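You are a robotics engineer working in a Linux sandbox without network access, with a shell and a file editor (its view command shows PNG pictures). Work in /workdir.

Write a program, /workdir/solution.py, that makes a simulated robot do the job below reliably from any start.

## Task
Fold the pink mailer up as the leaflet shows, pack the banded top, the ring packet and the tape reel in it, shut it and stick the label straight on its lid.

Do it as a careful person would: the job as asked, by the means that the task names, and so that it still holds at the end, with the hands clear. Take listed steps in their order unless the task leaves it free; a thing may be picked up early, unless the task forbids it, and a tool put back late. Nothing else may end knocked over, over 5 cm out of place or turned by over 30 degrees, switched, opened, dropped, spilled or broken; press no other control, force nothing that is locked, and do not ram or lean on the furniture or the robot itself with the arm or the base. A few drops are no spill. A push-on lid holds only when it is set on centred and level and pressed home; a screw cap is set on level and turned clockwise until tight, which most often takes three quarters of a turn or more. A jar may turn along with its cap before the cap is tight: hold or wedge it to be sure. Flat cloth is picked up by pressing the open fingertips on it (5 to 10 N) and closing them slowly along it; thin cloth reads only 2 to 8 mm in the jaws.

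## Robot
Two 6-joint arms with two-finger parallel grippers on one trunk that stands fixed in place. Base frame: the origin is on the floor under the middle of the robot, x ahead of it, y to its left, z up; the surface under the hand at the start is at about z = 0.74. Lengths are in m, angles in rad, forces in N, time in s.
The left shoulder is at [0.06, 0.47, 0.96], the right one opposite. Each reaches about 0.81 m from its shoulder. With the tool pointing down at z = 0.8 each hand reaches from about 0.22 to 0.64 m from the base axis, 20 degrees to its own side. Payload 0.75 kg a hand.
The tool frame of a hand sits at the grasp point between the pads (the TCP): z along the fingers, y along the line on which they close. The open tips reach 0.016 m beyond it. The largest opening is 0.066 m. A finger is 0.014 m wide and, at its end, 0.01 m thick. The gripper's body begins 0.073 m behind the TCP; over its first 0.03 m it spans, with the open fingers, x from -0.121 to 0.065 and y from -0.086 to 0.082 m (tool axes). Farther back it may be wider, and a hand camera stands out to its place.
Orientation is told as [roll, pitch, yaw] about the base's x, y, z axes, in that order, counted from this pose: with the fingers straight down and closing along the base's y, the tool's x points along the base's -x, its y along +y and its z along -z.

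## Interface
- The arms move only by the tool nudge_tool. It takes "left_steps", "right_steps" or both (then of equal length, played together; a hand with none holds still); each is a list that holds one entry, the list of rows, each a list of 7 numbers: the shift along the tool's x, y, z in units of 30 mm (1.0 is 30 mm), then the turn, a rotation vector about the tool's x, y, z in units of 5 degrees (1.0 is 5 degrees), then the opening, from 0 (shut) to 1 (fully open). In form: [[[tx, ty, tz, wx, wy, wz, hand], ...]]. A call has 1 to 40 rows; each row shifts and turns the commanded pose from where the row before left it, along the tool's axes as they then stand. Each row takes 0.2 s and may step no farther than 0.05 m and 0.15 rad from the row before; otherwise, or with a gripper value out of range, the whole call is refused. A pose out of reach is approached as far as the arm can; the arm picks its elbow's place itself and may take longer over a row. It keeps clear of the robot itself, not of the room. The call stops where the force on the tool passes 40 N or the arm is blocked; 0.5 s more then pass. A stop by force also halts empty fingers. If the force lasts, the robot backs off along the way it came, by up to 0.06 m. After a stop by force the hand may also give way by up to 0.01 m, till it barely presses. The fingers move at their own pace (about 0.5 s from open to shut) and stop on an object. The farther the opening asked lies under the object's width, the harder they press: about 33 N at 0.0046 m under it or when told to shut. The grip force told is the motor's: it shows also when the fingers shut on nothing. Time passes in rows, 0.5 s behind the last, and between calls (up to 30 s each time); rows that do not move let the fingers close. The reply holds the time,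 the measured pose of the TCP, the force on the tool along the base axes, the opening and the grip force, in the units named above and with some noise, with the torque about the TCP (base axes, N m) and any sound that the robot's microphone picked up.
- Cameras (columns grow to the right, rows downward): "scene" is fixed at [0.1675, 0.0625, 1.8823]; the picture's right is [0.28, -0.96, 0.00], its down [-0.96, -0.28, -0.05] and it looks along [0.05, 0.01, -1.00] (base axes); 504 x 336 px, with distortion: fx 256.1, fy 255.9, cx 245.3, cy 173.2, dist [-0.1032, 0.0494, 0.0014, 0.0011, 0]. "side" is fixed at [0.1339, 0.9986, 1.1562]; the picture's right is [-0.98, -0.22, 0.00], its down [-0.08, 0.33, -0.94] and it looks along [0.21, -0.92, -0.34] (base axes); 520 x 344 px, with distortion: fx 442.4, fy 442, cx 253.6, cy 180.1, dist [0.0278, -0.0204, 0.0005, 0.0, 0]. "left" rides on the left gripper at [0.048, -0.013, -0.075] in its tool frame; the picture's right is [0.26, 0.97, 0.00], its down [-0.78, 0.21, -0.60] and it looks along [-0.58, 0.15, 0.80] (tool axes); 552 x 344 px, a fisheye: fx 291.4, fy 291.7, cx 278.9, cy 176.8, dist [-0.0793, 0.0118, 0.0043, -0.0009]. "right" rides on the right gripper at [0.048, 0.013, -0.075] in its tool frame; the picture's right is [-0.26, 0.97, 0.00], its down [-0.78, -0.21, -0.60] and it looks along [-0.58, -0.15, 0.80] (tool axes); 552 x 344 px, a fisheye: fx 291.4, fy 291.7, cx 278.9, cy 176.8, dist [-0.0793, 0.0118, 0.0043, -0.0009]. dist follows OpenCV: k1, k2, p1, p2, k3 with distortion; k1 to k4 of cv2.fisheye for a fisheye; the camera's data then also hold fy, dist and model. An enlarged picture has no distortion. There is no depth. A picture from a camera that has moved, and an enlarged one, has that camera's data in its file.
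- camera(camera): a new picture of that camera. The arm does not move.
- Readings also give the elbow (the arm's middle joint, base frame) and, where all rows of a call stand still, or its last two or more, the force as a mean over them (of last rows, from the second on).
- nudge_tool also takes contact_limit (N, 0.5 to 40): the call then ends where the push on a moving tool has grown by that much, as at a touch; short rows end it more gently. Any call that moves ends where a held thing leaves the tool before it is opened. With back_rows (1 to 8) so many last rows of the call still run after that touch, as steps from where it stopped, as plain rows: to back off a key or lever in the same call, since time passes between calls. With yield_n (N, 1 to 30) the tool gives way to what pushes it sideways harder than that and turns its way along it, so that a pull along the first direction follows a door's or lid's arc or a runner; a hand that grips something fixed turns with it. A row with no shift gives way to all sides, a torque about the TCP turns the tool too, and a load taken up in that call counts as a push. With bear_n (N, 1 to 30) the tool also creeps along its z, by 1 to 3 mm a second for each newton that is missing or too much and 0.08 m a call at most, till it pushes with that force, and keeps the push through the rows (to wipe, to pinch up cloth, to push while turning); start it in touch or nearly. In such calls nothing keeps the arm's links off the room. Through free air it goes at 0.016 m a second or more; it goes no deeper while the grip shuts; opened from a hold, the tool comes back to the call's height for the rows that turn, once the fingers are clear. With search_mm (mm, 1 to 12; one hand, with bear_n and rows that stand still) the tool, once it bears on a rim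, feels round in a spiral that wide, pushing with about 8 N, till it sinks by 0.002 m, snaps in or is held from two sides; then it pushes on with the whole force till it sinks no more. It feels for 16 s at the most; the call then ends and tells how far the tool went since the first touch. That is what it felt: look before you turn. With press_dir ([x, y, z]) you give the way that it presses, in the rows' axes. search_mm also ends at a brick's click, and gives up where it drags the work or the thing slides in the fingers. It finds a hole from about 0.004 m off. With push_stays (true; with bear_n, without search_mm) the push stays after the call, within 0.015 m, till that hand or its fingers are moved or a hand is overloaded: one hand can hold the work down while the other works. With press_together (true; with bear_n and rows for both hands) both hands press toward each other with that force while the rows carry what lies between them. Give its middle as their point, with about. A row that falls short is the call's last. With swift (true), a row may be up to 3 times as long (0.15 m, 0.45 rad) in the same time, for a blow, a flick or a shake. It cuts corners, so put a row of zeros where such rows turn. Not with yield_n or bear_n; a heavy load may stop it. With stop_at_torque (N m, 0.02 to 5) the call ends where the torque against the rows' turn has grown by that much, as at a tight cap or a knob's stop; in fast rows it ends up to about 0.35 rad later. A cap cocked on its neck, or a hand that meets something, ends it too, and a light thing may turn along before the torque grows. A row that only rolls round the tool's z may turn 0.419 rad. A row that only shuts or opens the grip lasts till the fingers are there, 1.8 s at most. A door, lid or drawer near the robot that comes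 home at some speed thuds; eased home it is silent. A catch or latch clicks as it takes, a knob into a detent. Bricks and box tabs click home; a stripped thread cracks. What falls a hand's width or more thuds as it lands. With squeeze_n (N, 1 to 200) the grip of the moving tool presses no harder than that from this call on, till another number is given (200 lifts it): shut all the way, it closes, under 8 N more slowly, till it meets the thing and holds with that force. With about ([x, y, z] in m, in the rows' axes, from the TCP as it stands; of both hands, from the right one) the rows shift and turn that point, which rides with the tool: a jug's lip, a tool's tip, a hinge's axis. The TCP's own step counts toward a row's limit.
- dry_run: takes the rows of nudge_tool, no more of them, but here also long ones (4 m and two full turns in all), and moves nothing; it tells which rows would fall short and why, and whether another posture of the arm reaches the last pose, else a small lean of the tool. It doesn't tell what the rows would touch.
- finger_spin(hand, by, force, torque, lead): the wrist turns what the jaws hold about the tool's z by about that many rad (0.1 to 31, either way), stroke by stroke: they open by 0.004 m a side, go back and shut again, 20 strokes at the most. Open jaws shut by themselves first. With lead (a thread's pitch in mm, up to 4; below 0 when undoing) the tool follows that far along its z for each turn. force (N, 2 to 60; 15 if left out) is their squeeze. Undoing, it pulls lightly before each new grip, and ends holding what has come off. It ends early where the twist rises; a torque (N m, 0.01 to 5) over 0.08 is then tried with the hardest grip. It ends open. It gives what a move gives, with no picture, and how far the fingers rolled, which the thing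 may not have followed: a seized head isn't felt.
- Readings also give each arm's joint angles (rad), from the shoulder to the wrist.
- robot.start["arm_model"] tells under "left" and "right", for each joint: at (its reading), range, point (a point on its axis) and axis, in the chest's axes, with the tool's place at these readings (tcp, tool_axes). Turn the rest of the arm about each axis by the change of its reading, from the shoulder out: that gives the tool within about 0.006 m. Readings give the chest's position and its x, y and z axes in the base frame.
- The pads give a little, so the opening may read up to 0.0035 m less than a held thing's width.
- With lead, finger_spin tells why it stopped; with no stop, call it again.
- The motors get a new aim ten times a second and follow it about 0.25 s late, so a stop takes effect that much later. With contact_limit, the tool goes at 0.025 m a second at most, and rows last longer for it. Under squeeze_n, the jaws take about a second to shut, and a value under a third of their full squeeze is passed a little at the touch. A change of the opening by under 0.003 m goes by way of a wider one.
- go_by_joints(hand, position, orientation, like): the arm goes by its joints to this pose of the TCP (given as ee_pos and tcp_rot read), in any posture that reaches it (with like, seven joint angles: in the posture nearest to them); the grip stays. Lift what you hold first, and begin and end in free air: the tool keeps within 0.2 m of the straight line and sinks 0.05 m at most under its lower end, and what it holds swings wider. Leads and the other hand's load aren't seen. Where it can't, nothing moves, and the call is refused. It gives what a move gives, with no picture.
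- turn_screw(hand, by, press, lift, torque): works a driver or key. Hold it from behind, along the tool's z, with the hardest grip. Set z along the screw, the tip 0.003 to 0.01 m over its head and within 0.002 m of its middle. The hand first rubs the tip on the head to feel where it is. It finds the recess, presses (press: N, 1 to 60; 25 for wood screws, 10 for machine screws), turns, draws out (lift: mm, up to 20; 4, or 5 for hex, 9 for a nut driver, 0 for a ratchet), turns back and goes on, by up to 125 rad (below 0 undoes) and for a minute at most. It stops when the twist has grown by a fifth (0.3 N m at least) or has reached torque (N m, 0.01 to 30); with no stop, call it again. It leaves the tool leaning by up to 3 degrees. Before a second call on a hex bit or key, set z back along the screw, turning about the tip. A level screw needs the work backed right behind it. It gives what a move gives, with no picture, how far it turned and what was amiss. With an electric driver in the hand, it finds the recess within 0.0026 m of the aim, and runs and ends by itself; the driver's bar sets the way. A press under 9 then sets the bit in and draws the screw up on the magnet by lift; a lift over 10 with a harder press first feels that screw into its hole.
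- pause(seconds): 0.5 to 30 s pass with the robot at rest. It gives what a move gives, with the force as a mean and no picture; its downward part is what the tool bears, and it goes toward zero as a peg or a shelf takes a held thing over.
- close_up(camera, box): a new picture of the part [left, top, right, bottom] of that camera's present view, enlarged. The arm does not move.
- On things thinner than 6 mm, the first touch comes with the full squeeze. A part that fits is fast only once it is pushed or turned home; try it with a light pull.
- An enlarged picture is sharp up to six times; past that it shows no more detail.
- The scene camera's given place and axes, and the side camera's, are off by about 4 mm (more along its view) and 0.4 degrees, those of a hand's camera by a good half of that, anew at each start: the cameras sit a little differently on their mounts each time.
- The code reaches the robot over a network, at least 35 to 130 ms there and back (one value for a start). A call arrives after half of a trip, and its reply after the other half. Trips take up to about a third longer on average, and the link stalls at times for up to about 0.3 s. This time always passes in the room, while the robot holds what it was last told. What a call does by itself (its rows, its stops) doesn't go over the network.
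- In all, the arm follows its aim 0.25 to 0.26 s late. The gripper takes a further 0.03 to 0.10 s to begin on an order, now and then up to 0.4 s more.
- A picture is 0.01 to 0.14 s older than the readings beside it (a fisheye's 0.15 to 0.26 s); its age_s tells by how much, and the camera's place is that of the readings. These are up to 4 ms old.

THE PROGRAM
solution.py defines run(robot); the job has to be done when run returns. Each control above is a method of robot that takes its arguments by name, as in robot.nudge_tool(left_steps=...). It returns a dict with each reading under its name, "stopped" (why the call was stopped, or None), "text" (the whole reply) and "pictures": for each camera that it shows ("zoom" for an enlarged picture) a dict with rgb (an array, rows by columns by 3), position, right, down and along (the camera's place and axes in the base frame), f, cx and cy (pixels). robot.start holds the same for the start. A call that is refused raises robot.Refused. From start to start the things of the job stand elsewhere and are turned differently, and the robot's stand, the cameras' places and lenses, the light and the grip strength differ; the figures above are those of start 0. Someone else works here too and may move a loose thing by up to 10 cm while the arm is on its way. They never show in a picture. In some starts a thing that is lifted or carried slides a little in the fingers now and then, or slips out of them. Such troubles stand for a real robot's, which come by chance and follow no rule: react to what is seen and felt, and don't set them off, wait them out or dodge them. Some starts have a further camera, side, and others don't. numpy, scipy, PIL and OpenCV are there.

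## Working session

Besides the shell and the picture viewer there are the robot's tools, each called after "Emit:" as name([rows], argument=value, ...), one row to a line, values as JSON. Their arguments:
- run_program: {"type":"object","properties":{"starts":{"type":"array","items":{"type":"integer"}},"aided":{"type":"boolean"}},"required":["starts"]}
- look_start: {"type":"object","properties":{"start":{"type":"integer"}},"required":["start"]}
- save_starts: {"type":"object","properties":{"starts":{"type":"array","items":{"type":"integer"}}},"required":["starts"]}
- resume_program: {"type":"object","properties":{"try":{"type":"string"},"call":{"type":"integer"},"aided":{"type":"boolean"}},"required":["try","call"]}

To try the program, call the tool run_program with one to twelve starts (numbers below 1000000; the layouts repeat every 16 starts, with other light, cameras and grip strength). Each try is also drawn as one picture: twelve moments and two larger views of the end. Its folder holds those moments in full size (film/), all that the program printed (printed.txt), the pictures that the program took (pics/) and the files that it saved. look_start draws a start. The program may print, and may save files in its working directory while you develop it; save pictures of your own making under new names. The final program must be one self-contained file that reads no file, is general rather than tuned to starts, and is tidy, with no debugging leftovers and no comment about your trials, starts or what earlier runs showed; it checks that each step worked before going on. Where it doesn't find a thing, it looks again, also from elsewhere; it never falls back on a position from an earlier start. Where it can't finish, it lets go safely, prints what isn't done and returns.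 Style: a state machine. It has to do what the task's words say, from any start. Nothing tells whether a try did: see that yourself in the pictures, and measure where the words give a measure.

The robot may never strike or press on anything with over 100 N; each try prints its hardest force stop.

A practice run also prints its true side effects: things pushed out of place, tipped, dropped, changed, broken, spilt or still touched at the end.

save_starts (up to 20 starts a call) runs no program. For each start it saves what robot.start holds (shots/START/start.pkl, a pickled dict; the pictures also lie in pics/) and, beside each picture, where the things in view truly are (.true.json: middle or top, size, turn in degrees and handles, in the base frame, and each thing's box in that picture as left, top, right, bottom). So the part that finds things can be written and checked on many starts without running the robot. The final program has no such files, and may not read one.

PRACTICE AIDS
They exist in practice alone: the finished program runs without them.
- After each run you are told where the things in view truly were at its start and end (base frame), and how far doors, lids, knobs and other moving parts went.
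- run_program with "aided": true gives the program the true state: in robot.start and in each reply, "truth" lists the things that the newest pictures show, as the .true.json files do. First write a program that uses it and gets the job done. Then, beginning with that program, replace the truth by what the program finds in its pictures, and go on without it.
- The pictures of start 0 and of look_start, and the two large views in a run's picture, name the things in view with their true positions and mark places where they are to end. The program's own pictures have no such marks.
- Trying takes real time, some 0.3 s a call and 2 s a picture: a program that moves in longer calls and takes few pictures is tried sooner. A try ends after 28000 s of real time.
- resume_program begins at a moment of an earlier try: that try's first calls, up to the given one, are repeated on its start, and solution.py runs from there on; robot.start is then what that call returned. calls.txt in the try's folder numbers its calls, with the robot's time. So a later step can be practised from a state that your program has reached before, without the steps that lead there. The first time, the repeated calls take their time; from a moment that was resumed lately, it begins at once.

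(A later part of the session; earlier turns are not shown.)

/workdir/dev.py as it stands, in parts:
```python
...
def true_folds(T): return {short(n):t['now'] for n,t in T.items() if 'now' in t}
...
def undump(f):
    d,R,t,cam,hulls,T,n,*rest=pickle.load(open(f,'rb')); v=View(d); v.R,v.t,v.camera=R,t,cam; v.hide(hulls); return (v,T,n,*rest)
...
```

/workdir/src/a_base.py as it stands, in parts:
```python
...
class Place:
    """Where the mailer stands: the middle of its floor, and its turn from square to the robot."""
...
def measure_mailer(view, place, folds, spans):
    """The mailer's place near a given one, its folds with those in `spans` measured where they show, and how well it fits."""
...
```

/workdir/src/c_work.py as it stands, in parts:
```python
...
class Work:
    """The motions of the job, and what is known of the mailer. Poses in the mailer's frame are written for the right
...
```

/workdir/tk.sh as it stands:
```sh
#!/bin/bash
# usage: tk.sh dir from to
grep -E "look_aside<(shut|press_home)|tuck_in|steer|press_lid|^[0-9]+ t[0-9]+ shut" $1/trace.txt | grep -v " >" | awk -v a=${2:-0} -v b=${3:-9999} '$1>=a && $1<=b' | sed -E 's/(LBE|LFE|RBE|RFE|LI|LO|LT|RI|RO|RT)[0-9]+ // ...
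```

```bash
cd /workdir && ls -t ex*.py | head; cat ex5.py | head -120; ./tk.sh runs/111_start104 | grep -v "back_up" | tail -42
```

```text
ex6.py
ex5.py
ex4.py
ex3.py
ex2.py
ex1.py
from dev import *
import textwrap
ns=dict(J.__dict__); exec(textwrap.dedent(open('/workdir/old_astride.txt').read()),ns)
Work.astride=ns['astride']
S=Work.tuck_in
def O(self,hand):
    stop=other(hand); backing=self.back_up(stop)
    lid,tuck=90-self.lid_gap(),self.folds["tuck"]
    self.on_tuck=lambda l,t:dict(self.astride(l,t),force=0*EZ)
    first=self.on_tuck(lid,tuck); self.fly(hand,first["p"]+[30,0,50],first["R"])
    try: self.steer(hand,backing,[(lid,tuck),(lid+4,72),(lid+5,86),(min(lid+4,43),99),(39,109),(39,116),(40,117),(44,117),(48,117),(52,116),(56,115)])
    finally: del self.on_tuck
    self.go(hand,self.astride(57,115,wedge=True),dict(rows=2))
    self.go(hand,*[self.astride(a,lean=lean) for a,lean in((63,12),(72,-5))],dict(rows=3))
    R=self.astride(72,lean=-5)['R']
    self.go(hand,dict(force=0*EZ),dict(p=self.tip(hand)-70*R[:,2]),dict(p=vec(120,-36,190),speed=0.12),free=True)
    self.go(stop,dict(p=backing+[10,7,0]),dict(p=backing+[100,10,70]),free=True)
    self.folds.update(lid=70,tuck=100)
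def tuck_in(self,hand):
    self.attempts=getattr(self,'attempts',0)+1
    use=O if self.attempts%2==0 and self.lid_gap()<65 else S
    note('  variant',use.__name__); use(self,hand)
Work.tuck_in=tuck_in
482 shut: L(41,-31,93) e(-4,4,-6) F(-6,-3,6) w66 R(54,63,44) e(-1,1,6) F(-2,3,-4) | B91 F84 Lid65 RW90 Tk104 | box(-5,-14,1) y-6.5 t0 
483 shut: L(-119,-36,190) e(1,0,0) F(5,6,-2) w66 R(54,64,44) e(-1,1,6) F(-2,3,-2) | B91 LW91 Lid35 RW90 Tk70 | box(-8,-16,1) y-9.5 t0 
484 shut: L(-120,-37,190) e(0,-1,0) F(5,6,-2) w66 R(156,72,109) e(1,0,1) F(-4,7,-5) | LW91 Lid35 RW90 Tk70 | box(-8,-16,1) y-9.5 t0 
489 LOOK | LW91 Lid35 Tk70 | box(-1,-3,1) y-0.9 t0
499 LOOK | LW91 Lid35 Tk70 | box(-1,-2,1) y-1.1 t0
509 s: L(46,-52,160) e(1,0,-2) F(-6,-6,0) R(54,62,40) e(-1,-1,2) F(-5,6,-5) | B91 F84 Lid35 RW90 Tk70 | box(-1,-3,1) y-1.1 t0 
510 s: L(46,-51,163) e(1,0,1) F(6,6,-2) R(54,62,40) e(-1,-1,2) F(-5,5,-6) | B91 F84 Lid35 RW90 Tk70 | box(-1,-3,1) y-1.1 t0 
511 s: L(45,-52,163) e(0,0,1) F(6,5,-2) R(54,62,40) e(-1,-1,2) F(-6,5,-6) | B91 F84 Lid35 RW90 Tk70 | box(-1,-3,1) y-1.1 t0 
512 s: L(44,-52,146) e(-1,-1,-1) F(1,1,4) R(54,62,40) e(-1,-1,2) F(-4,4,-5) | B91 F84 Lid35 RW90 Tk70 | box(-1,-3,1) y-1.1 t0 
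513 s: L(46,-56,140) e(0,0,1) F(8,8,-2) R(54,62,40) e(-1,-1,2) F(-4,6,-6) | B91 F84 Lid36 RW90 Tk71 | box(-1,-3,1) y-1.1 t0 
514 s: L(46,-55,129) e(1,-1,3) F(7,6,-2) R(54,62,40) e(-1,-1,2) F(-4,4,-5) | B91 F84 Lid40 RW90 Tk80 | box(-1,-2,1) y-0.1 t0 
515 s: L(45,-51,120) e(2,-3,1) F(7,6,-2) R(55,62,40) e(0,0,2) F(-4,4,-5) | B91 F84 Lid40 RW90 Tk93 | box(-1,-1,1) y-0.1 t0 
516 s: L(46,-44,119) e(3,-3,4) F(3,1,1) R(55,64,41) e(0,2,4) F(-4,4,-5) | B91 F84 Lid39 RW90 Tk100 | box(-1,1,2) y-0.1 t0 
517 s: L(46,-38,108) e(3,-5,0) F(1,0,5) R(55,64,41) e(0,2,4) F(-3,4,-5) | B91 F84 Lid42 RW90 Tk113 | box(-1,2,1) y-1.1 t0 
518 s: L(44,-35,108) e(2,-3,-1) F(7,5,-1) R(55,66,42) e(0,3,4) F(-3,4,-6) | B91 F84 Lid42 RW90 Tk113 | box(-1,5,1) y-2.1 t0 
519 s: L(44,-38,104) e(1,-3,-1) F(3,1,3) R(55,66,43) e(0,3,5) F(-4,4,-5) | B91 F84 Lid45 RW90 Tk112 | box(-1,5,1) y-2.1 t0 
520 s: L(45,-38,98) e(2,-2,0) F(1,-1,5) R(56,67,43) e(1,4,5) F(-2,5,-2) | B91 F84 Lid48 RW90 Tk113 | box(-1,6,1) y-2.1 t0 
521 s: L(45,-41,92) e(2,-2,0) F(1,-1,5) R(56,67,43) e(1,4,5) F(-2,4,-3) | B91 F84 Lid53 RW90 Tk111 | box(-1,6,1) y-2.1 t0 
522 s: L(45,-44,83) e(2,-2,-1) F(0,0,4) R(56,67,43) e(1,4,5) F(-1,3,-4) | B91 F84 Lid58 RW90 Tk109 | box(-1,6,1) y-2.1 t0 
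523 s: L(45,-46,77) e(2,-1,1) F(-1,0,6) R(56,67,43) e(1,4,5) F(-2,3,-3) | B91 F84 Lid62 RW90 Tk107 | box(-1,6,1) y-2.1 t0 
524 s: L(45,-46,77) e(2,1,3) F(1,0,7) R(56,67,43) e(1,5,5) F(-2,4,-4) | B91 F84 Lid62 RW90 Tk107 | box(-1,6,1) y-2.1 t0 
525 : L(-119,-49,190) e(1,1,0) F(4,6,-2) R(54,64,43) e(-1,2,5) F(-2,3,-3) | B91 F84 LW91 Lid36 RW90 | box(1,5,1) y-3.1 t0 
527 : L(-119,-50,189) e(1,0,-1) F(5,5,-2) R(155,73,108) e(0,1,0) F(-4,5,-5) | LW91 Lid36 RW90 Tk70 | box(1,5,1) y-3.1 t0 
533 LOOK | LW91 Lid36 Tk70 | box(-2,-3,1) y-0.3 t0
543 LOOK | LW91 Lid36 Tk70 | box(-2,-2,1) y-0.2 t0
552 s: L(45,-25,177) e(0,0,-1) F(-7,-4,0) w66 R(54,63,39) e(-1,0,1) F(-4,6,-6) | B91 F84 Lid36 RW90 Tk70 | box(-2,-3,1) y-0.2 t0 
553 s: L(44,-24,162) e(-1,0,-1) F(0,1,4) w66 R(54,63,39) e(-1,0,1) F(-5,5,-6) | B91 LW91 Lid36 RW90 Tk70 | box(-2,-3,1) y-0.2 t0 
554 s: L(44,-27,151) e(-1,0,-1) F(1,1,4) w66 R(54,63,39) e(-1,0,1) F(-4,5,-6) | B91 LW91 Lid38 RW90 Tk72 | box(-2,-3,1) y-0.2 t0 
555 s: L(48,-26,139) e(1,-2,-1) F(2,1,4) w66 R(54,62,39) e(-1,0,2) F(-5,5,-5) | B91 F84 Lid42 RW90 Tk80 | box(-1,-2,1) y0.8 t0 
556 s: L(48,-18,133) e(4,-3,0) F(-6,-6,3) w66 R(54,63,40) e(-1,0,2) F(-4,5,-6) | B91 F84 Lid41 RW90 Tk93 | box(0,-2,2) y0.8 t0 
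557 s: L(46,-11,130) e(4,-4,1) F(-5,-7,4) w66 R(54,64,39) e(-1,2,1) F(-6,7,-6) | B91 F84 Lid41 RW90 Tk102 | box(-2,1,1) y-0.2 t0 
558 s: L(45,-3,124) e(4,-3,0) F(-5,-7,4) w66 R(54,64,40) e(-1,2,2) F(-5,7,-6) | B91 F84 Lid41 RW90 Tk114 | box(-1,2,1) y-1.2 t0 
559 s: L(46,-1,124) e(5,-2,1) F(-1,-3,3) w66 R(54,66,41) e(-1,4,3) F(-5,6,-6) | B91 F84 Lid40 RW90 Tk114 | box(-1,4,1) y-1.2 t0 
560 s: L(43,-4,116) e(3,-3,-1) F(2,0,4) w66 R(54,67,42) e(-1,5,4) F(-3,5,-5) | B91 F84 Lid46 RW90 Tk111 | box(-2,7,1) y-3.2 t0 
561 s: L(44,-3,111) e(2,-2,-1) F(-3,-3,5) w66 R(54,67,42) e(-1,5,4) F(-4,6,-6) | B91 F84 Lid48 RW90 Tk112 | box(-3,9,1) y-3.2 t0 
562 s: L(45,-6,105) e(1,-3,-1) F(1,1,5) w66 R(54,67,42) e(-1,5,4) F(-5,5,-5) | B91 F84 Lid49 RW90 Tk112 | box(-3,9,1) y-3.2 t0 
563 s: L(45,-8,100) e(2,-3,-1) F(1,0,4) w66 R(54,67,42) e(-1,4,4) F(-4,4,-5) | B91 F84 Lid48 RW90 Tk112 | box(-3,9,1) y-3.2 t0 
564 shut: L(40,-11,96) e(-5,7,2) F(6,5,1) w51 R(54,66,42) e(-1,4,4) F(-3,3,-5) | B91 F84 Lid53 RW90 Tk114 | box(-6,8,1) y-4.2 t0 
565 shut: L(39,-33,91) e(-6,3,-8) F(-6,-7,4) w66 R(53,64,43) e(-2,2,5) F(-3,4,-4) | B91 F84 Lid74 RW90 Tk100 | box(-6,-3,1) y-9.2 t0 
566 shut: L(-120,-36,191) e(0,0,1) F(4,8,-1) w66 R(54,64,43) e(-1,1,5) F(-4,2,-3) | B91 LW91 Lid41 RW90 Tk70 | box(-9,-9,1) y-12.2 t0 
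567 shut: L(-121,-38,192) e(-1,-2,2) F(2,5,-2) w66 R(156,73,108) e(1,0,0) F(-5,5,-6) | LW91 Lid41 RW90 Tk70 | box(-9,-9,1) y-12.2 t0 
572 LOOK | LW91 Lid41 Tk70 | box(-3,-3,1) y0.2 t0
```

```bash
cd /workdir && sed -n 49,330p src/b_move.py
```

```text
class Way:
    """A waypoint of the fingertips in the base frame. What is left out stays as it was."""

    def __init__(self, p=None, R=None, grip=None, force=None, speed=0.08, rows=1):
        self.p, self.R, self.grip, self.force, self.speed, self.rows = p, R, grip, force, speed, rows


class Body:
    """Both arms and the cameras."""

    def __init__(self, robot):
        self.robot = robot
        self.arms = {h: Arm(h, robot.start) for h in HANDS}
        self.scene = View(robot.start["pictures"]["scene"])
        self.scene.camera, self.scene_error = "scene", np.zeros(6)
        self.clicks, self.time = 0, robot.start["time_s"]

    def call(self, name, **arguments):
        try:
            reply = getattr(self.robot, name)(**arguments)
        except self.robot.Refused as refusal:
            raise Refusal(str(refusal))
        self.clicks += len(re.findall(r"heard:.*click", reply["text"]))
        if "left_joint angles" in reply:
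            self.time = reply["time_s"]
            for arm in self.arms.values():
                arm.read(reply)
        return reply

    def halted(self):
        for arm in self.arms.values():
            arm.halted()

    def by_joints(self, hand, p, R, like):
        """Go through free air by the joints. This also ties the commanded pose to a known one."""
        arm = self.arms[hand]
        q = arm.reach(p, R, like)
        command = q - arm.offset - arm.trail(q, 0)
        tcp, axes = arm.chain(command, arm.TO_TCP)[:2]
        reply = self.call("go_by_joints", hand=hand, position=tcp.tolist(), like=np.insert(command, 2, 0).tolist(),
                          orientation=Rotation.from_matrix(axes @ DOWN).as_euler("xyz").tolist())
        if reply["stopped"]:
            self.halted()
            raise Trouble(reply["stopped"])
        arm.command, arm.aim, arm.force, arm.bias, arm.travel = command, arm.q, np.zeros(3), np.zeros(6), np.zeros(6)
        arm.lean = np.clip((q - arm.q) / (arm.trail(q, 0) - arm.trail(q, 1)), -1, 1)

    def jump(self, hand, p, R, like=PLAIN):
        """Go through free air; where there is no direct way, by way of a pose above the goal."""
        self.arms[hand].reach(p, R, like)
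        try:
            self.by_joints(hand, p, R, like)
        except Refusal:
            with suppress(Refusal):
                self.by_joints(hand, vec(0.33, -0.36 * SIGN[hand], 1.05), DOWN, PLAIN)
            with suppress(Refusal):
                self.by_joints(hand, vec(p[0], p[1], max(p[2], 1.0)), R, like)
            self.by_joints(hand, p, R, like)

    def leg(self, arm, state, way):
        """A function giving (p, R, grip, force) part of the way to a waypoint, and how many rows it needs."""
        q, grip0, force0 = state
        p0, R0 = arm.pose(q)
        p1, R1 = p0 if way.p is None else way.p, R0 if way.R is None else way.R
        grip1, force1 = grip0 if way.grip is None else way.grip, force0 if way.force is None else way.force
        twist = turn_of(R0.T @ R1)
        rows = max(way.rows, np.linalg.norm(p1 - p0) / (0.2 * way.speed), np.linalg.norm(twist) / 0.09,
                   np.linalg.norm(force1 - force0) / 4)
        notches = max(1, int(abs(grip1 - grip0) / 0.065))
        return (lambda t: (p0 + (p1 - p0) * t, R0 @ turn(twist * t),
                           grip1 + (grip0 - grip1) * np.floor((1 - t) * notches + 0.49) / notches,
                           force0 + (force1 - force0) * t)), int(np.ceil(rows - 1e-6))

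    def plan(self, ways):
        """Joint angles, grips and forces, row by row, for lists of waypoints that the hands pass together."""
        state = {h: (self.arms[h].aim, self.arms[h].grip, self.arms[h].force) for h in ways}
        steps = {h: [] for h in ways}
        for i in range(max(map(len, ways.values()))):
            legs = {h: self.leg(self.arms[h], state[h], w[i] if i < len(w) else Way()) for h, w in ways.items()}
            n = max(rows for _, rows in legs.values())
            for rows in (n, 2 * n, 4 * n):
                paths = {h: self.joint_path(self.arms[h], state[h][0], part, rows) for h, (part, _) in legs.items()}
                if all(paths.values()):
                    break
            else:
                raise Trouble("a hand cannot follow its path")
            for h, path in paths.items():
                steps[h] += path
                state[h] = path[-1]
        return steps

    @staticmethod
    def joint_path(arm, q, part, rows):
        path = []
        for t in np.arange(1, rows + 1) / rows:
            p, R, grip, force = part(t)
            before, q = q, arm.solve(p, R, q)
            if q is None or np.abs(q - before).max() > 0.2:
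                return None
            path.append((q, grip, force))
        return path

    def has_room(self, hand, *ways):
        """Whether a hand can pass these waypoints without meeting the robot itself."""
        arm = copy(self.arms[hand])
        rows = [arm.row_to(arm.reach(way.p, way.R, arm.aim), arm.grip, arm.force) for way in ways]
        return "fall short" not in self.call("dry_run", **{hand + "_steps": [rows]})["text"]

    def play(self, steps, **options):
        """Run rows of joint angles, grips and forces; tells why they were stopped, if they were."""
        rows = {h + "_steps": [[self.arms[h].row_to(*step) for step in path]] for h, path in steps.items()}
        due = self.time + 0.2 * max(map(len, steps.values()))
        try:
            reply = self.call("nudge_tool", **rows, **options)
        except Refusal as refusal:
            return str(refusal)
        pressing = any(self.arms[h].force.any() for h in steps)
        cut_short = "out of reach" in reply["text"] and self.time < due + 0.3
        return reply["stopped"] or cut_short and not pressing and "an arm cannot go on"

    def move(self, ways, free=False, holding=False, **options):
        """Pass the waypoints. `free` says that the hands end touching nothing, `holding` that they carry a thing."""
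        steps, grips = self.plan(ways), {h: self.arms[h].grip for h in ways}
        for h in steps:
            self.arms[h].travel = np.zeros(6)
            if free:
                self.arms[h].bias = np.zeros(6)
        first, stops, length = 0, 0, max(map(len, steps.values()))
        while first < length:
            stopped = self.play({h: path[first:first + 40] for h, path in steps.items()}, **options)
            if not stopped:
                first += 40
                continue
            still = {arm: (arm.aim, arm.force, arm.lean, arm.bias) for h, arm in self.arms.items() if h not in ways}
            self.halted()
            row, stops = re.search(r"in row (\d+)", stopped), stops + 1
            require(row and not holding, stopped)
            first += max(0, int(row.group(1)) - 1)
            # Card that only leant on a finger counts as a held thing too, and fingers that shut on a thin thing give a jolt.
            # In both cases go on, and let the other hand press again.
            pinching = any(steps[h][first][1] < 0.13 < grips[h] for h in ways)
            require("held thing left" in stopped and stops < 10 or "force" in stopped and pinching and stops < 3, stopped)
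            for arm, state in still.items():
                arm.aim, arm.force, arm.lean, arm.bias = state
                steps[arm.hand] = [(arm.aim, arm.grip, arm.force)] * length
            for h, path in steps.items():
                q, grip, force = path[first]
                path[first:first] = [(part, grip, force) for part in np.linspace(self.arms[h].aim, q, 4)[1:3]]
            length += 2
        for h in ways if free else ():
            self.arms[h].learn()

    def error(self, hand):
        """How far the fingertips are from where they were sent."""
        arm = self.arms[hand]
        return arm.pose()[0] - arm.pose(arm.aim)[0]

    def settle(self, *hands, within=1.5 * MM):
        """Work off what friction has left of the last move. Only for hands that touch nothing."""
        for _ in range(3):
            off = [h for h in hands if np.linalg.norm(self.error(h)) > within]
            if not off:
                return
            rows = {}
            for h in off:
                arm = self.arms[h]
                goal, miss = arm.aim, arm.q - arm.aim
                sliding = (miss * arm.lean < 0) & (np.abs(arm.lean) > 0.9)
                arm.bias += 0.5 * miss * sliding
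                arm.aim = goal + miss * (np.abs(miss) > 0.0008)
                rows[h + "_steps"] = [[arm.row_to(goal, arm.grip, arm.force)]]
            self.call("nudge_tool", **rows)

    def picture(self, camera, box=None):
        if box is None:
            view = View(self.call("camera", camera=camera)["pictures"][camera])
        else:
            view = View(self.call("close_up", camera=camera, box=[int(round(x)) for x in box])["pictures"]["zoom"])
        view.camera = camera
        view.reading = self.arms[camera].reading if camera in self.arms else None
        self.correct(view)
        view.hide([hull for hand, arm in self.arms.items() if hand != camera for hull in arm.hulls()])
        return view

    def correct(self, view):
        """Put the camera of a view where it truly was."""
        R, t = view.told
        if view.camera in self.arms:
            arm = self.arms[view.camera]
            view.R, view.t = hand_camera(arm, view, arm.offset, arm.mount)
        elif view.camera == "scene":
            view.R, view.t = turn(self.scene_error[:3]) @ R, t + self.scene_error[3:]

    def from_above(self, points, margin=0.02):
        """An enlarged scene picture that holds these points."""
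        q = self.scene.project(points)
        pad = margin * self.scene.data["f"] / np.linalg.norm(np.mean(points, 0) - self.scene.t)
        h, w = self.scene.light.shape
        low, high = np.maximum(q.min(0) - pad, 0), np.minimum(q.max(0) + pad, [w, h])
        return self.picture("scene", [*low, *high])


def hand_camera(arm, view, offset, mount):
    p0, R0 = arm.pose(view.reading)
    p1, R1 = arm.pose(view.reading + offset)
    return R1 @ turn(mount[:3]) @ R0.T @ view.told[0], p1 + R1 @ (R0.T @ (view.told[1] - p0) + mount[3:])


def find_blank(view):
    """The place of the flat blank, by laying its shape over the pink of a picture in all turns."""
    cell = 0.004
    xs, ys = np.arange(-0.1, 0.85, cell), np.arange(-0.6, 0.6, cell)
    q = view.project(np.stack(np.meshgrid(xs, ys, [TABLE + CARD * MM], indexing="ij"), -1)[:, :, 0])
    score = (view.sample(view.evidence, q) * view.inside(q)).astype(np.float32)
    half = np.array([p for line in BLANK_HALF for p in line])
    shape = np.r_[half, half[::-1] * [-1, 1]]
    best = (-np.inf,)
    for yaw in np.radians(np.arange(-70, 71, 2)):
        pattern = np.zeros((161, 161), np.float32)
        corners = np.c_[shape, np.zeros(len(shape))] @ rot_z(yaw - np.pi / 2).T * MM / cell + 80
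        cv2.fillPoly(pattern, [np.round(corners[:, 1::-1]).astype(np.int32)], 1)
        fit = cv2.filter2D(score, -1, pattern, borderType=cv2.BORDER_CONSTANT) / pattern.sum()
        i, j = np.unravel_index(fit.argmax(), fit.shape)
        best = max(best, (fit[i, j], xs[i], ys[j], yaw))
    return fit_blank(view, Place(*best[1:])) if best[0] > 0.5 else None


def fit_blank(view, place, reaches=(10, 5, 3)):
    P, N = blank_outline()
    for reach in reaches:
        seen, edge, normal = view.match_outline(place.at(P), N @ place.R.T, reach)
        if seen.sum() < 60:
            return None
        fit = least_squares(lambda x: ((view.project(Place(*x).at(P[seen])) - edge) * normal).sum(1), place.x,
                            loss="cauchy", f_scale=reach / 8, x_scale=0.01)
        place = Place(*fit.x)
    return place


def locate_camera(view, place):
    """Move a view's camera to where the flat blank says it is; gives the weight matrix of that pose, or None."""
    P, N = blank_outline()
    P, N = place.at(P), N @ place.R.T
    for reach in (36, 24, 14, 8, 5, 4):
        seen, edge, normal = view.match_outline(P, N, reach)
        if seen.sum() < 40:
            return None

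        def misfit(x):
            q = view.project(P[seen], turn(x[:3]) @ view.R, view.t + x[3:])
            return np.r_[((q - edge) * normal).sum(1), x[:3] * 3, x[3:] * 30]

        fit = least_squares(misfit, np.zeros(6), loss="soft_l1" if reach > 10 else "cauchy", f_scale=reach / 10,
                            x_scale=0.01)
        view.R, view.t = turn(fit.x[:3]) @ view.R, view.t + fit.x[3:]
    if (np.abs(fit.fun[:-6]) < 0.5).sum() < max(90, 0.75 * seen.sum()):
        return None
    spread = np.linalg.inv(fit.jac.T @ fit.jac) * 0.36 + np.diag([0.001 ** 2] * 3 + [0.0003 ** 2] * 3)
    return np.linalg.cholesky(np.linalg.inv(spread)).T


def calibrate_arms(body, place, views):
    """Fit the joints' offsets, the cameras' mounts and the blank's place to located hand pictures."""
    def misfit(x):
        true, out = Place(*(place.x + x[24:])), []
        spin = true.R @ place.R.T
        for view, weight in views:
            own = x[:12] if view.camera == "left" else x[12:24]
            R, t = hand_camera(body.arms[view.camera], view, own[:6], own[6:])
            out += list(weight @ np.r_[turn_of(spin @ view.R @ R.T), true.at(place.local(view.t)) - t])
        return np.r_[out, x / np.r_[np.tile([0.015, 0.006, 0.008, 0.04, 0.04, 0.04] + [0.003] * 6, 2), [0.01] * 3]]

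    while True:
        require(all(sum(view.camera == hand for view, _ in views) > 2 for hand in HANDS), "the hands' cameras did not see the blank")
        fit = least_squares(misfit, np.zeros(27), loss="soft_l1", x_scale=0.01)
        errors = np.sqrt(np.mean(fit.fun[:-27].reshape(-1, 6) ** 2, 1))
        if errors.max() < 2.5:
            break
        views.pop(errors.argmax())
    for arm, own in zip(body.arms.values(), (fit.x[:12], fit.x[12:24])):
        arm.aim = arm.aim + own[:6] - arm.offset
        arm.offset, arm.mount = own[:6], own[6:]
```

```bash
cd /workdir && cat ex6.py; cat t37.py | head -60; ls runs/112_*/v*_low.pkl; grep -n "def measure_mailer" -A48 src/a_base.py; grep -n "def undump" -A12 dev.py; sed -n '/def press_lid/,/# -- the label/p' old111/c_work.py
```

```text
from dev import *
def low(r,self,hand):
    if not self.undone or 'shut the lid' in self.undone:
        self.fly(hand, vec(182, 0, 135), tool(0, 35)); self.go(hand, dict(grip=1, rows=3))
        dump('low',self.body.picture(hand),self.place.x,self.folds,{**WALLS,**ANY_LID})
after(Work,'press_lid',low)
from dev import *
W=Work.astride
for a in ((56,115),):print(a,W(*a)['p'])
for a in ((57,115),(58,111),(57,112)): w=W(*a,wedge=True); f=panel_frames({"back":90,"lid":a[0],"tuck":a[1]})["tuck"][0]@vec(0,a[0]/40,5); print(a,w['p'],w['grip']*66,f)
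for a,l,r in((61,10,48),(63,12,56),(72,-5,48),(72,-5,56),(82,-20,54),(94,-20,62)): w=W(a,lean=l,reach=r); f=-w['R'][:,1]*np.sign(w['R'][1,1]); print(a,w['p'],'front',w['p']+33*f,'rear',w['p']-33*f)
for f in ('runs/111_start96/v536_aside.pkl','runs/111_start101/v491_aside.pkl','runs/111_start99/v517_aside.pkl','runs/111_start106/v572_aside.pkl','runs/111_start107/v582_aside.pkl','runs/111_start100/v574_aside.pkl','runs/111_start98/v551_aside.pkl','runs/111_start103/v504_aside.pkl'):
    v,T,n,x,folds,spans=undump(f); tf=true_folds(T)
    for lid,tuck in((92,86),(85,90),(80,90)):
        p,fo,fit=measure_mailer(v,Place(*x),{**folds,'lid':lid,'tuck':tuck},spans)
        print(f,lid,'->',{k:round(fo[k]) for k in spans},'%.2f'%fit,{k:round(tf[k]) for k in spans})
runs/112_start110/v517_low.pkl
runs/112_start110/v571_low.pkl
runs/112_start111/v465_low.pkl
runs/112_start111/v525_low.pkl
runs/112_start112/v486_low.pkl
runs/112_start112/v514_low.pkl
runs/112_start112/v541_low.pkl
runs/112_start112/v568_low.pkl
runs/112_start113/v520_low.pkl
runs/112_start113/v551_low.pkl
runs/112_start113/v582_low.pkl
runs/112_start113/v613_low.pkl
runs/112_start113/v669_low.pkl
runs/112_start114/v495_low.pkl
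runs/112_start114/v565_low.pkl
runs/112_start115/v505_low.pkl
runs/112_start115/v537_low.pkl
runs/112_start115/v599_low.pkl
runs/112_start116/v501_low.pkl
runs/112_start116/v528_low.pkl
runs/112_start116/v555_low.pkl
runs/112_start116/v584_low.pkl
runs/112_start118/v487_low.pkl
runs/112_start118/v539_low.pkl
runs/112_start118/v570_low.pkl
runs/112_start119/v453_low.pkl
runs/112_start119/v510_low.pkl
runs/112_start119/v538_low.pkl
476:def measure_mailer(view, place, folds, spans):
477-    """The mailer's place near a given one, its folds with those in `spans` measured where they show, and how well it fits."""
478-    fitted = dict(folds)
479-    trust = 350 * (view.data["f"] * MM / np.linalg.norm(view.t - place.origin)) ** 2
480-    for reaches in ((20, 10, 5), (6, 4, 3)):
481-        for name, (low, high) in spans.items():
482-            believed = np.clip(fitted.get(name, 0), low, high)
483-            fitted[name] = max([believed, *np.arange(low, high + 1, 3)],
484-                               key=lambda a: likeness(view, place, {**fitted, name: a}) + trust * (a == believed))
485-        place, fitted, doubt = fit_mailer(view, place, fitted, spans, reaches)
486-    return place, {**folds, **{name: fitted[name] for name in spans if doubt[name] < 5}}, agreement(view, place, fitted)
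70:def undump(f):
71-    d,R,t,cam,hulls,T,n,*rest=pickle.load(open(f,'rb')); v=View(d); v.R,v.t,v.camera=R,t,cam; v.hide(hulls); return (v,T,n,*rest)
72-def measured(r,view,place,folds,spans):
73-    job=G.job; tf=true_folds(job.body.robot.truth); dump('look' if view.camera=='scene' else 'aside',view,place.x,folds,spans)
74-    note('  [%d] %s'%(job.body.robot.n,'look' if view.camera=='scene' else 'ASIDE'),ints((r[0].x-place.x)*[1000,1000,57.3]),'%.2f'%r[2],' '.join('%s%d'%(abbr(k),round(r[1].get(k,-99))) for k in spans),'||',truth_text(types.SimpleNamespace(body=job.body,place=r[0])))
75-def hook():
76-    after(Body,'call',trace); after(J,'measure_mailer',measured)
77-    after(J,'fit_label',lambda r,view,place,centre,slope:(dump('label',view,place.x,centre,slope),note('  label fit',None if r is None else r*[1,1,57.3])))
78-    after(J,'find_good',lambda r,view,name,*a,**k:note('  find',name,view.camera,r,G.job.body.robot.truth.get(name,{}).get('centre')) if r is None or view.camera!='scene' else None)
79-    after(J,'calibrate_arms',lambda r,body,place,views:note('  calibrated',len(views),r.x))
80-    after(Work,'lift_edge',lambda r,s,hand,low:note('  edge',hand,low,r) if not r else None)
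81-    after(Job,'make_room',lambda r,s:note('  least_x %.3f feeder %.3f line %.3f'%(s.least_x,s.feeder,s.line)))
82-    after(Body,'picture',lambda r,b,cam,box=None:dump('in',r,G.job.place.x,G.job.folds) if caller().startswith('lay_in') else dump('pick',r,G.job.place.x,G.job.folds) if caller().startswith('pick') else None)
    def press_lid(self, hand):
        """Press the lid home near its front edge."""
        def at(gap, rise=0):
            return dict(p=against(R, {"back": 89, "lid": 91 - gap}, ["lid"], (0, 196)) + rise * EZ, R=R, grip=0, speed=0.04)

        R, gap = tool(-30, 15), max(self.lid_gap(), 5)
        self.fly(hand, at(gap)["p"] + [20, 0, 70], R)
        self.go(hand, at(gap, 14), free=True)
        self.body.settle(hand)
        self.go(hand, *map(at, np.linspace(gap, 0, 5)), dict(force=-8 * EZ), dict(rows=25))
        self.go(hand, dict(force=0 * EZ), dict(p=at(0)["p"] + [20, 0, 70], speed=0.06), free=True)
        self.folds.update(back=90, lid=92, tuck=86)

    # -- the label
```

```bash
cd /workdir && cat > t38.py <<'EOF'
from dev import *
import glob
for f in sorted(glob.glob('runs/112_*/v*_low.pkl'))[::2]:
    v,T,n,x,folds,spans=undump(f); tf=true_folds(T)
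    out=[]
    for lid,tuck in((92,86),(80,95)):
        p,fo,fit=measure_mailer(v,Place(*x),{**folds,'lid':lid,'tuck':tuck},spans)
        out.append('%s %.2f'%([round(fo[k]) for k in spans],fit))
    print(f[5:],out,[round(tf[k]) for k in spans])
print(list(spans))
W=Work.astride
for a in ((40,117),(42,116),(45,116),(48,116),(52,116),(57,115)): w=W(*a,wedge=True); print(a,W(*a)['p'],w['p'],w['grip']*66)
EOF
python t38.py; ls runs/112_start110/ | tail -30
```

```text
112_start110/v517_low.pkl ['[81, 80, -7, 86] 0.55', '[84, 84, 30, 95] 0.66'] [83, 84, 95, 83]
112_start111/v465_low.pkl ['[84, 85, -5, 86] 0.52', '[84, 85, -5, 95] 0.52'] [84, 85, 95, 83]
112_start112/v486_low.pkl ['[78, 84, 92, 86] 0.56', '[78, 85, 80, 95] 0.56'] [82, 84, 92, 85]
112_start112/v541_low.pkl ['[81, 84, -5, 86] 0.50', '[78, 85, -7, 1] 0.57'] [81, 84, 93, 84]
112_start113/v520_low.pkl ['[82, 84, 92, 86] 0.94', '[82, 84, 93, 95] 0.95'] [83, 84, 98, 80]
112_start113/v582_low.pkl ['[82, 81, -3, 86] 0.52', '[82, 81, -3, 95] 0.52'] [82, 84, 98, 80]
112_start113/v669_low.pkl ['[82, 82, 1, 5] 0.46', '[82, 82, 1, 5] 0.46'] [82, 84, 98, 80]
112_start114/v565_low.pkl ['[83, 86, 2, 86] 0.50', '[84, 85, 55, 11] 0.71'] [84, 84, 96, 82]
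112_start115/v537_low.pkl ['[83, 80, 92, 86] 0.64', '[83, 82, 4, 95] 0.40'] [82, 83, 92, 85]
112_start116/v501_low.pkl ['[83, 85, 92, 86] 0.92', '[83, 85, 80, 95] 0.85'] [83, 84, 98, 81]
112_start116/v555_low.pkl ['[100, 85, 92, 86] 0.37', '[82, 85, -7, 95] 0.47'] [82, 84, 96, 82]
112_start118/v487_low.pkl ['[83, 84, 92, 86] 0.92', '[83, 84, 93, 95] 0.92'] [84, 84, 96, 83]
112_start118/v570_low.pkl ['[83, 82, -4, 86] 0.51', '[83, 83, -6, 0] 0.56'] [83, 84, 96, 82]
112_start119/v510_low.pkl ['[82, 81, -4, 86] 0.42', '[82, 80, -4, 95] 0.41'] [82, 84, 96, 82]
['back', 'front', 'lid', 'tuck']
(40, 117) [-45.     -4.824 123.284] [-45.    -13.939 118.022] 44.95111155902182
(42, 116) [-45.     -6.588 120.73 ] [-45.    -15.399 115.643] 45.651278112438106
(45, 116) [-45.     -7.933 116.252] [-45.    -16.446 111.337] 46.340103040965474
(48, 116) [-45.     -9.034 111.713] [-45.    -17.187 107.006] 47.17252276786641
(52, 116) [-45.    -10.119 105.59 ] [-45.    -17.686 101.222] 48.526143884725236
(57, 115) [-45.    -11.679  98.031] [-45.    -18.17   94.284] 51.011500694163615
v400_aside.pkl
v409_aside.pkl
v411_look.pkl
v414_aside.pkl
v423_look.pkl
v426_aside.pkl
v428_look.pkl
v432_look.pkl
v435_aside.pkl
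v447_look.pkl
v450_aside.pkl
v452_look.pkl
v455_aside.pkl
v478_look.pkl
v481_aside.pkl
v505_look.pkl
v508_aside.pkl
v517_low.pkl
v520_aside.pkl
v522_look.pkl
v536_label.pkl
v539_label.pkl
v548_look.pkl
v549_label.pkl
v557_look.pkl
v558_label.pkl
v559_look.pkl
v562_aside.pkl
v571_low.pkl
v574_aside.pkl
```

```bash
cd /workdir && cat lk.py | head -30; python lk.py runs/112_start110:508 runs/112_start110:517 runs/112_start110:520 runs/112_start110:574 runs/111_start103:504 runs/111_start98:551 2>&1 | tail; grep -h "ASIDE" runs/112_start11[0-9]/notes.txt | grep -E "Lid(8[5-9]|9)" | cut -c1-170 | head -50
```

```text
# re-run looks from dumps:  lk.py run:n ...
from dev import *
ims=[]
for a in sys.argv[1:]:
    r,n=a.split(':'); f=glob.glob(f'runs/{r}*/v{int(n):03d}_*.pkl')[0]
    v,T,n,px,folds,spans=undump(f); p,fo,fit=measure_mailer(v,Place(*px),folds,spans)
    print(a,ints((p.x-px)*[1000,1000,57.3]),round(fit,2),{k:round(fo.get(k,-99)) for k in spans},'true box',ints(p.local(T['pink mailer']['centre'])))
    im=overlay(v,p,fo); ev=np.dstack([(v.evidence*100+128).astype(np.uint8)]*3); ev[v.blocked>0]=(255,128,0)
    h=420; ims.append(np.vstack([cv2.resize(x,(int(x.shape[1]*h/x.shape[0]),h),interpolation=cv2.INTER_AREA) for x in (im,ev)]))
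cv2.imwrite('v/a.png',np.hstack(ims))
Traceback (most recent call last):
  File "/workdir/lk.py", line 5, in <module>
    r,n=a.split(':'); f=glob.glob(f'runs/{r}*/v{int(n):03d}_*.pkl')[0]
                        ~~~~~~~~~~~~~~~~~~~~~~~~~~~~~~~~~~~~~~~~~~~^^^
IndexError: list index out of range
  [508] ASIDE (0,-3,0) 0.92 B90 F87 Lid86 Tk99 || B91 F84 LBE89 LFE90 LI86 LW91 LO90 LT94 Lid92 Tk88 | box(-1,-3,1) y-0.2 t0
  [520] ASIDE (-16,3,0) 0.97 B82 F84 Lid90 Tk88 || B83 F84 LBE89 LFE89 LI88 LW91 LO90 LT91 Lid95 Tk83 | box(1,-3,1) y-0.6 t0
  [562] ASIDE (0,-2,0) 0.86 B83 F84 Lid92 Tk88 || B84 F84 LBE89 LFE89 LI88 LW91 LO90 LT91 Lid93 Tk85 | box(0,-3,1) y-0.3 t0
  [574] ASIDE (-8,1,0) 0.85 B82 F84 Lid90 Tk88 || B83 F84 LBE89 LFE89 LI89 LW91 LO90 LT91 Lid95 Tk83 | box(-1,-3,1) y-0.4 t0
  [456] ASIDE (3,-5,1) 0.97 B91 F84 Lid85 Tk90 || B91 F85 LBE89 LFE89 LI85 LW89 LO90 LT94 Lid92 Tk88 | box(-3,0,1) y-1.0 t0
  [468] ASIDE (-16,0,1) 0.98 B83 F84 Lid90 Tk88 || B84 F85 LBE89 LFE89 LI86 LW89 LO90 LT93 Lid95 Tk83 | box(-2,0,1) y-0.0 t0
  [516] ASIDE (1,-2,0) 0.88 B83 F84 Lid91 Tk88 || B85 F85 LBE89 LFE89 LI86 LW89 LO90 LT93 Lid96 Tk83 | box(-1,1,1) y0.4 t0
  [528] ASIDE (-8,1,-1) 0.86 B83 F84 Lid90 Tk88 || B84 F85 LBE89 LFE89 LI86 LW89 LO90 LT93 Lid97 Tk82 | box(-2,1,1) y-0.2 t0
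  [477] ASIDE (1,-4,0) 0.97 B91 F84 Lid86 Tk81 || B91 LBE89 LFE89 LI85 LW90 LO90 LT94 Lid92 Tk88 | box(-9,4,1) y0.3 t0
  [489] ASIDE (-16,0,0) 0.97 B82 F83 Lid90 Tk88 || B82 LBE89 LFE89 LI90 LW90 LO90 LT90 Lid92 Tk85 | box(-9,4,1) y0.3 t0
  [500] ASIDE (0,-4,0) 0.97 B81 F84 Lid93 Tk88 || LBE89 LFE89 LI90 LW90 LO90 LT90 Lid92 Tk85 | box(-9,4,1) y0.6 t0
  [505] ASIDE (0,-4,-1) 0.97 B81 F84 Lid93 Tk88 || F84 LBE89 LFE89 LI90 LW90 LO90 LT90 Lid92 Tk85 | box(-9,5,1) y0.7 t0
  [517] ASIDE (-7,0,-1) 0.97 B81 F84 Lid90 Tk88 || B82 LBE89 LFE89 LI91 LW90 LO90 LT88 Lid93 Tk84 | box(-9,4,1) y0.8 t0
  [527] ASIDE (1,-4,-1) 0.96 B81 F84 Lid93 Tk88 || LBE89 LFE89 LI91 LW90 LO90 LT88 Lid93 Tk84 | box(-9,4,1) y1.0 t0
  [532] ASIDE (0,-4,-1) 0.97 B81 F84 Lid94 Tk88 || LBE89 LFE89 LI91 LW90 LO90 LT88 Lid93 Tk84 | box(-8,4,1) y0.9 t0
  [544] ASIDE (-7,1,1) 0.95 B81 F84 Lid90 Tk88 || B81 LBE89 LFE89 LI92 LW90 LO90 LT87 Lid93 Tk84 | box(-9,4,1) y0.7 t0
  [554] ASIDE (1,-5,-1) 0.95 B81 F83 Lid93 Tk88 || LBE89 LFE89 LI92 LW90 LO90 LT87 Lid93 Tk84 | box(-9,4,1) y0.9 t0
  [559] ASIDE (1,-4,-1) 0.95 B81 F84 Lid94 Tk88 || LBE89 LFE89 LI92 LW90 LO90 LT87 Lid93 Tk84 | box(-8,4,1) y0.8 t0
  [571] ASIDE (-9,0,0) 0.96 B80 F83 Lid90 Tk88 || LBE90 LFE89 LI94 LW90 LO90 LT85 Lid93 Tk84 | box(-9,4,1) y0.8 t0
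  [511] ASIDE (-7,-4,0) 0.97 B90 F85 Lid87 Tk90 || B91 F84 LBE89 LFE89 LI91 LW89 LO90 LT88 Lid92 Tk88 | box(0,-3,1) y-0.7 t0
  [523] ASIDE (-18,2,2) 0.97 B82 F84 Lid90 Tk88 || B83 F84 LBE89 LFE89 LI92 LW89 LO90 LT88 Lid98 Tk80 | box(0,-2,1) y-0.1 t0
  [535] ASIDE (16,-5,0) 0.87 B73 F93 Lid99 Tk88 || B83 F84 LBE89 LFE89 LI92 LW89 LO90 LT88 Lid98 Tk80 | box(2,8,1) y-0.0 t0
  [542] ASIDE (24,-6,0) 0.96 B82 F84 Lid93 Tk76 || B83 F84 LBE89 LFE89 LI92 LW89 LO90 LT88 Lid98 Tk80 | box(1,-2,1) y0.2 t0
  [554] ASIDE (-6,-3,4) 0.96 B81 F84 Lid90 Tk88 || B83 F84 LBE89 LFE89 LI92 LW89 LO90 LT88 Lid99 Tk80 | box(-2,-3,1) y-0.4 t0
  [566] ASIDE (8,-5,-1) 0.93 B82 F84 Lid94 Tk71 || B83 F84 LBE89 LFE89 LI92 LW89 LO90 LT88 Lid99 Tk80 | box(-1,-2,1) y-0.2 t0
  [573] ASIDE (1,-6,0) 0.95 B82 F84 Lid94 Tk69 || B83 F84 LBE89 LFE89 LI92 LW89 LO90 LT88 Lid99 Tk80 | box(-1,-2,1) y-0.2 t0
  [585] ASIDE (-6,-2,4) 0.93 B82 F83 Lid90 Tk88 || B82 F84 LBE89 LFE89 LI92 LW89 LO90 LT88 Lid98 Tk80 | box(-2,-4,1) y-0.3 t0
  [597] ASIDE (4,-6,0) 0.93 B82 F84 Lid94 Tk88 || B82 F84 LBE89 LFE89 LI92 LW89 LO90 LT88 Lid98 Tk80 | box(-1,-3,1) y-0.1 t0
  [604] ASIDE (17,-4,-1) 0.88 B73 F92 Lid100 Tk88 || B82 F84 LBE89 LFE89 LI92 LW89 LO90 LT88 Lid98 Tk80 | box(0,7,1) y-0.1 t0
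  [616] ASIDE (3,-1,2) 0.93 B82 F84 Lid94 Tk88 || B82 F84 LBE89 LFE89 LI92 LW89 LO90 LT88 Lid98 Tk80 | box(-2,-3,1) y-0.4 t0
  [660] ASIDE (17,-4,-1) 0.81 B74 F92 Lid100 Tk88 || B83 F84 LBE89 LFE89 LI92 LW89 LO90 LT88 Lid97 Tk82 | box(-2,7,1) y-0.6 t0
  [672] ASIDE (1,-1,1) 0.84 B82 F83 Lid90 Tk88 || B82 F84 LBE89 LFE89 LI92 LW89 LO90 LT88 Lid98 Tk80 | box(-1,-3,1) y-0.1 t0
  [486] ASIDE (-8,7,0) 0.98 B90 F86 Lid88 Tk90 || B91 LBE89 LFE89 LI85 LW94 LO90 LT95 Lid90 | box(10,-3,1) y-0.1 t0
  [498] ASIDE (-11,12,5) 0.97 B84 F84 Lid90 Tk88 || B84 LBE89 LFE89 LI86 LW94 LO90 LT94 Lid96 | box(7,-6,1) y-0.8 t0
  [556] ASIDE (7,3,0) 0.73 B74 F96 Lid100 Tk88 || LBE89 LFE89 LI86 LW94 LO90 LT94 Lid96 Tk82 | box(6,7,1) y-0.6 t0
  [568] ASIDE (4,6,4) 0.85 B83 F96 Lid93 Tk67 || LBE89 LFE89 LI86 LW94 LO90 LT94 Lid96 Tk82 | box(6,-4,1) y-0.6 t0
  [496] ASIDE (1,-6,-1) 0.96 B90 F82 Lid86 Tk90 || B91 LBE89 LFE89 LI88 LW91 LO90 LT92 Lid92 Tk88 | box(-4,-8,1) y-0.6 t0
  [508] ASIDE (-17,1,0) 0.95 B82 F82 Lid90 Tk88 || B82 LBE89 LFE89 LI89 LW90 LO90 LT90 Lid92 Tk85 | box(-4,-7,1) y0.0 t0
  [521] ASIDE (2,-5,-1) 0.95 B82 F82 Lid93 Tk68 || F83 LBE89 LFE89 LI89 LW90 LO90 LT90 Lid92 Tk85 | box(-4,-8,1) y0.2 t0
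  [528] ASIDE (3,-6,-1) 0.94 B82 F82 Lid93 Tk68 || F83 LBE89 LFE89 LI89 LW90 LO90 LT90 Lid92 Tk85 | box(-4,-8,1) y0.0 t0
  [540] ASIDE (-8,-2,-1) 0.94 B82 F82 Lid90 Tk88 || B82 LBE89 LFE89 LI89 LW90 LO90 LT90 Lid92 Tk85 | box(-5,-8,1) y0.3 t0
  [590] ASIDE (2,-5,-1) 0.88 B83 F82 Lid92 Tk88 || F83 LBE89 LFE89 LI90 LW90 LO90 LT90 Lid93 Tk85 | box(-4,-8,1) y0.2 t0
  [602] ASIDE (-6,-1,1) 0.91 B82 F82 Lid90 Tk88 || B82 LBE89 LFE89 LI90 LW90 LO90 LT90 Lid92 Tk85 | box(-5,-8,1) y0.1 t0
  [492] ASIDE (2,3,-1) 0.92 B89 F86 Lid87 Tk79 || LBE89 LFE89 LI86 LW91 LO90 LT94 Lid92 Tk88 | box(2,-4,1) y0.2 t0
  [504] ASIDE (-15,7,0) 0.96 B81 F85 Lid90 Tk88 || B83 LBE89 LFE89 LI89 LW91 LO90 LT91 Lid98 | box(2,-3,1) y1.0 t0
  [514] ASIDE (1,2,-1) 0.95 B81 F86 Lid95 Tk88 || LBE89 LFE89 LI89 LW91 LO90 LT91 Lid98 Tk81 | box(1,-3,1) y1.3 t0
  [519] ASIDE (1,2,0) 0.96 B81 F85 Lid95 Tk88 || LBE89 LFE89 LI89 LW91 LO90 LT91 Lid98 Tk81 | box(1,-3,1) y1.0 t0
  [531] ASIDE (-7,6,0) 0.97 B81 F85 Lid90 Tk88 || LBE89 LFE89 LI91 LW91 LO90 LT89 Lid96 Tk82 | box(0,-4,1) y0.5 t0
  [541] ASIDE (1,2,-1) 0.96 B81 F85 Lid94 Tk88 || LBE89 LFE89 LI91 LW91 LO90 LT89 Lid96 Tk82 | box(0,-3,1) y0.7 t0
  [546] ASIDE (1,2,-1) 0.96 B81 F85 Lid94 Tk88 || LBE89 LFE89 LI91 LW91 LO90 LT89 Lid96 Tk82 | box(0,-3,1) y0.8 t0
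```

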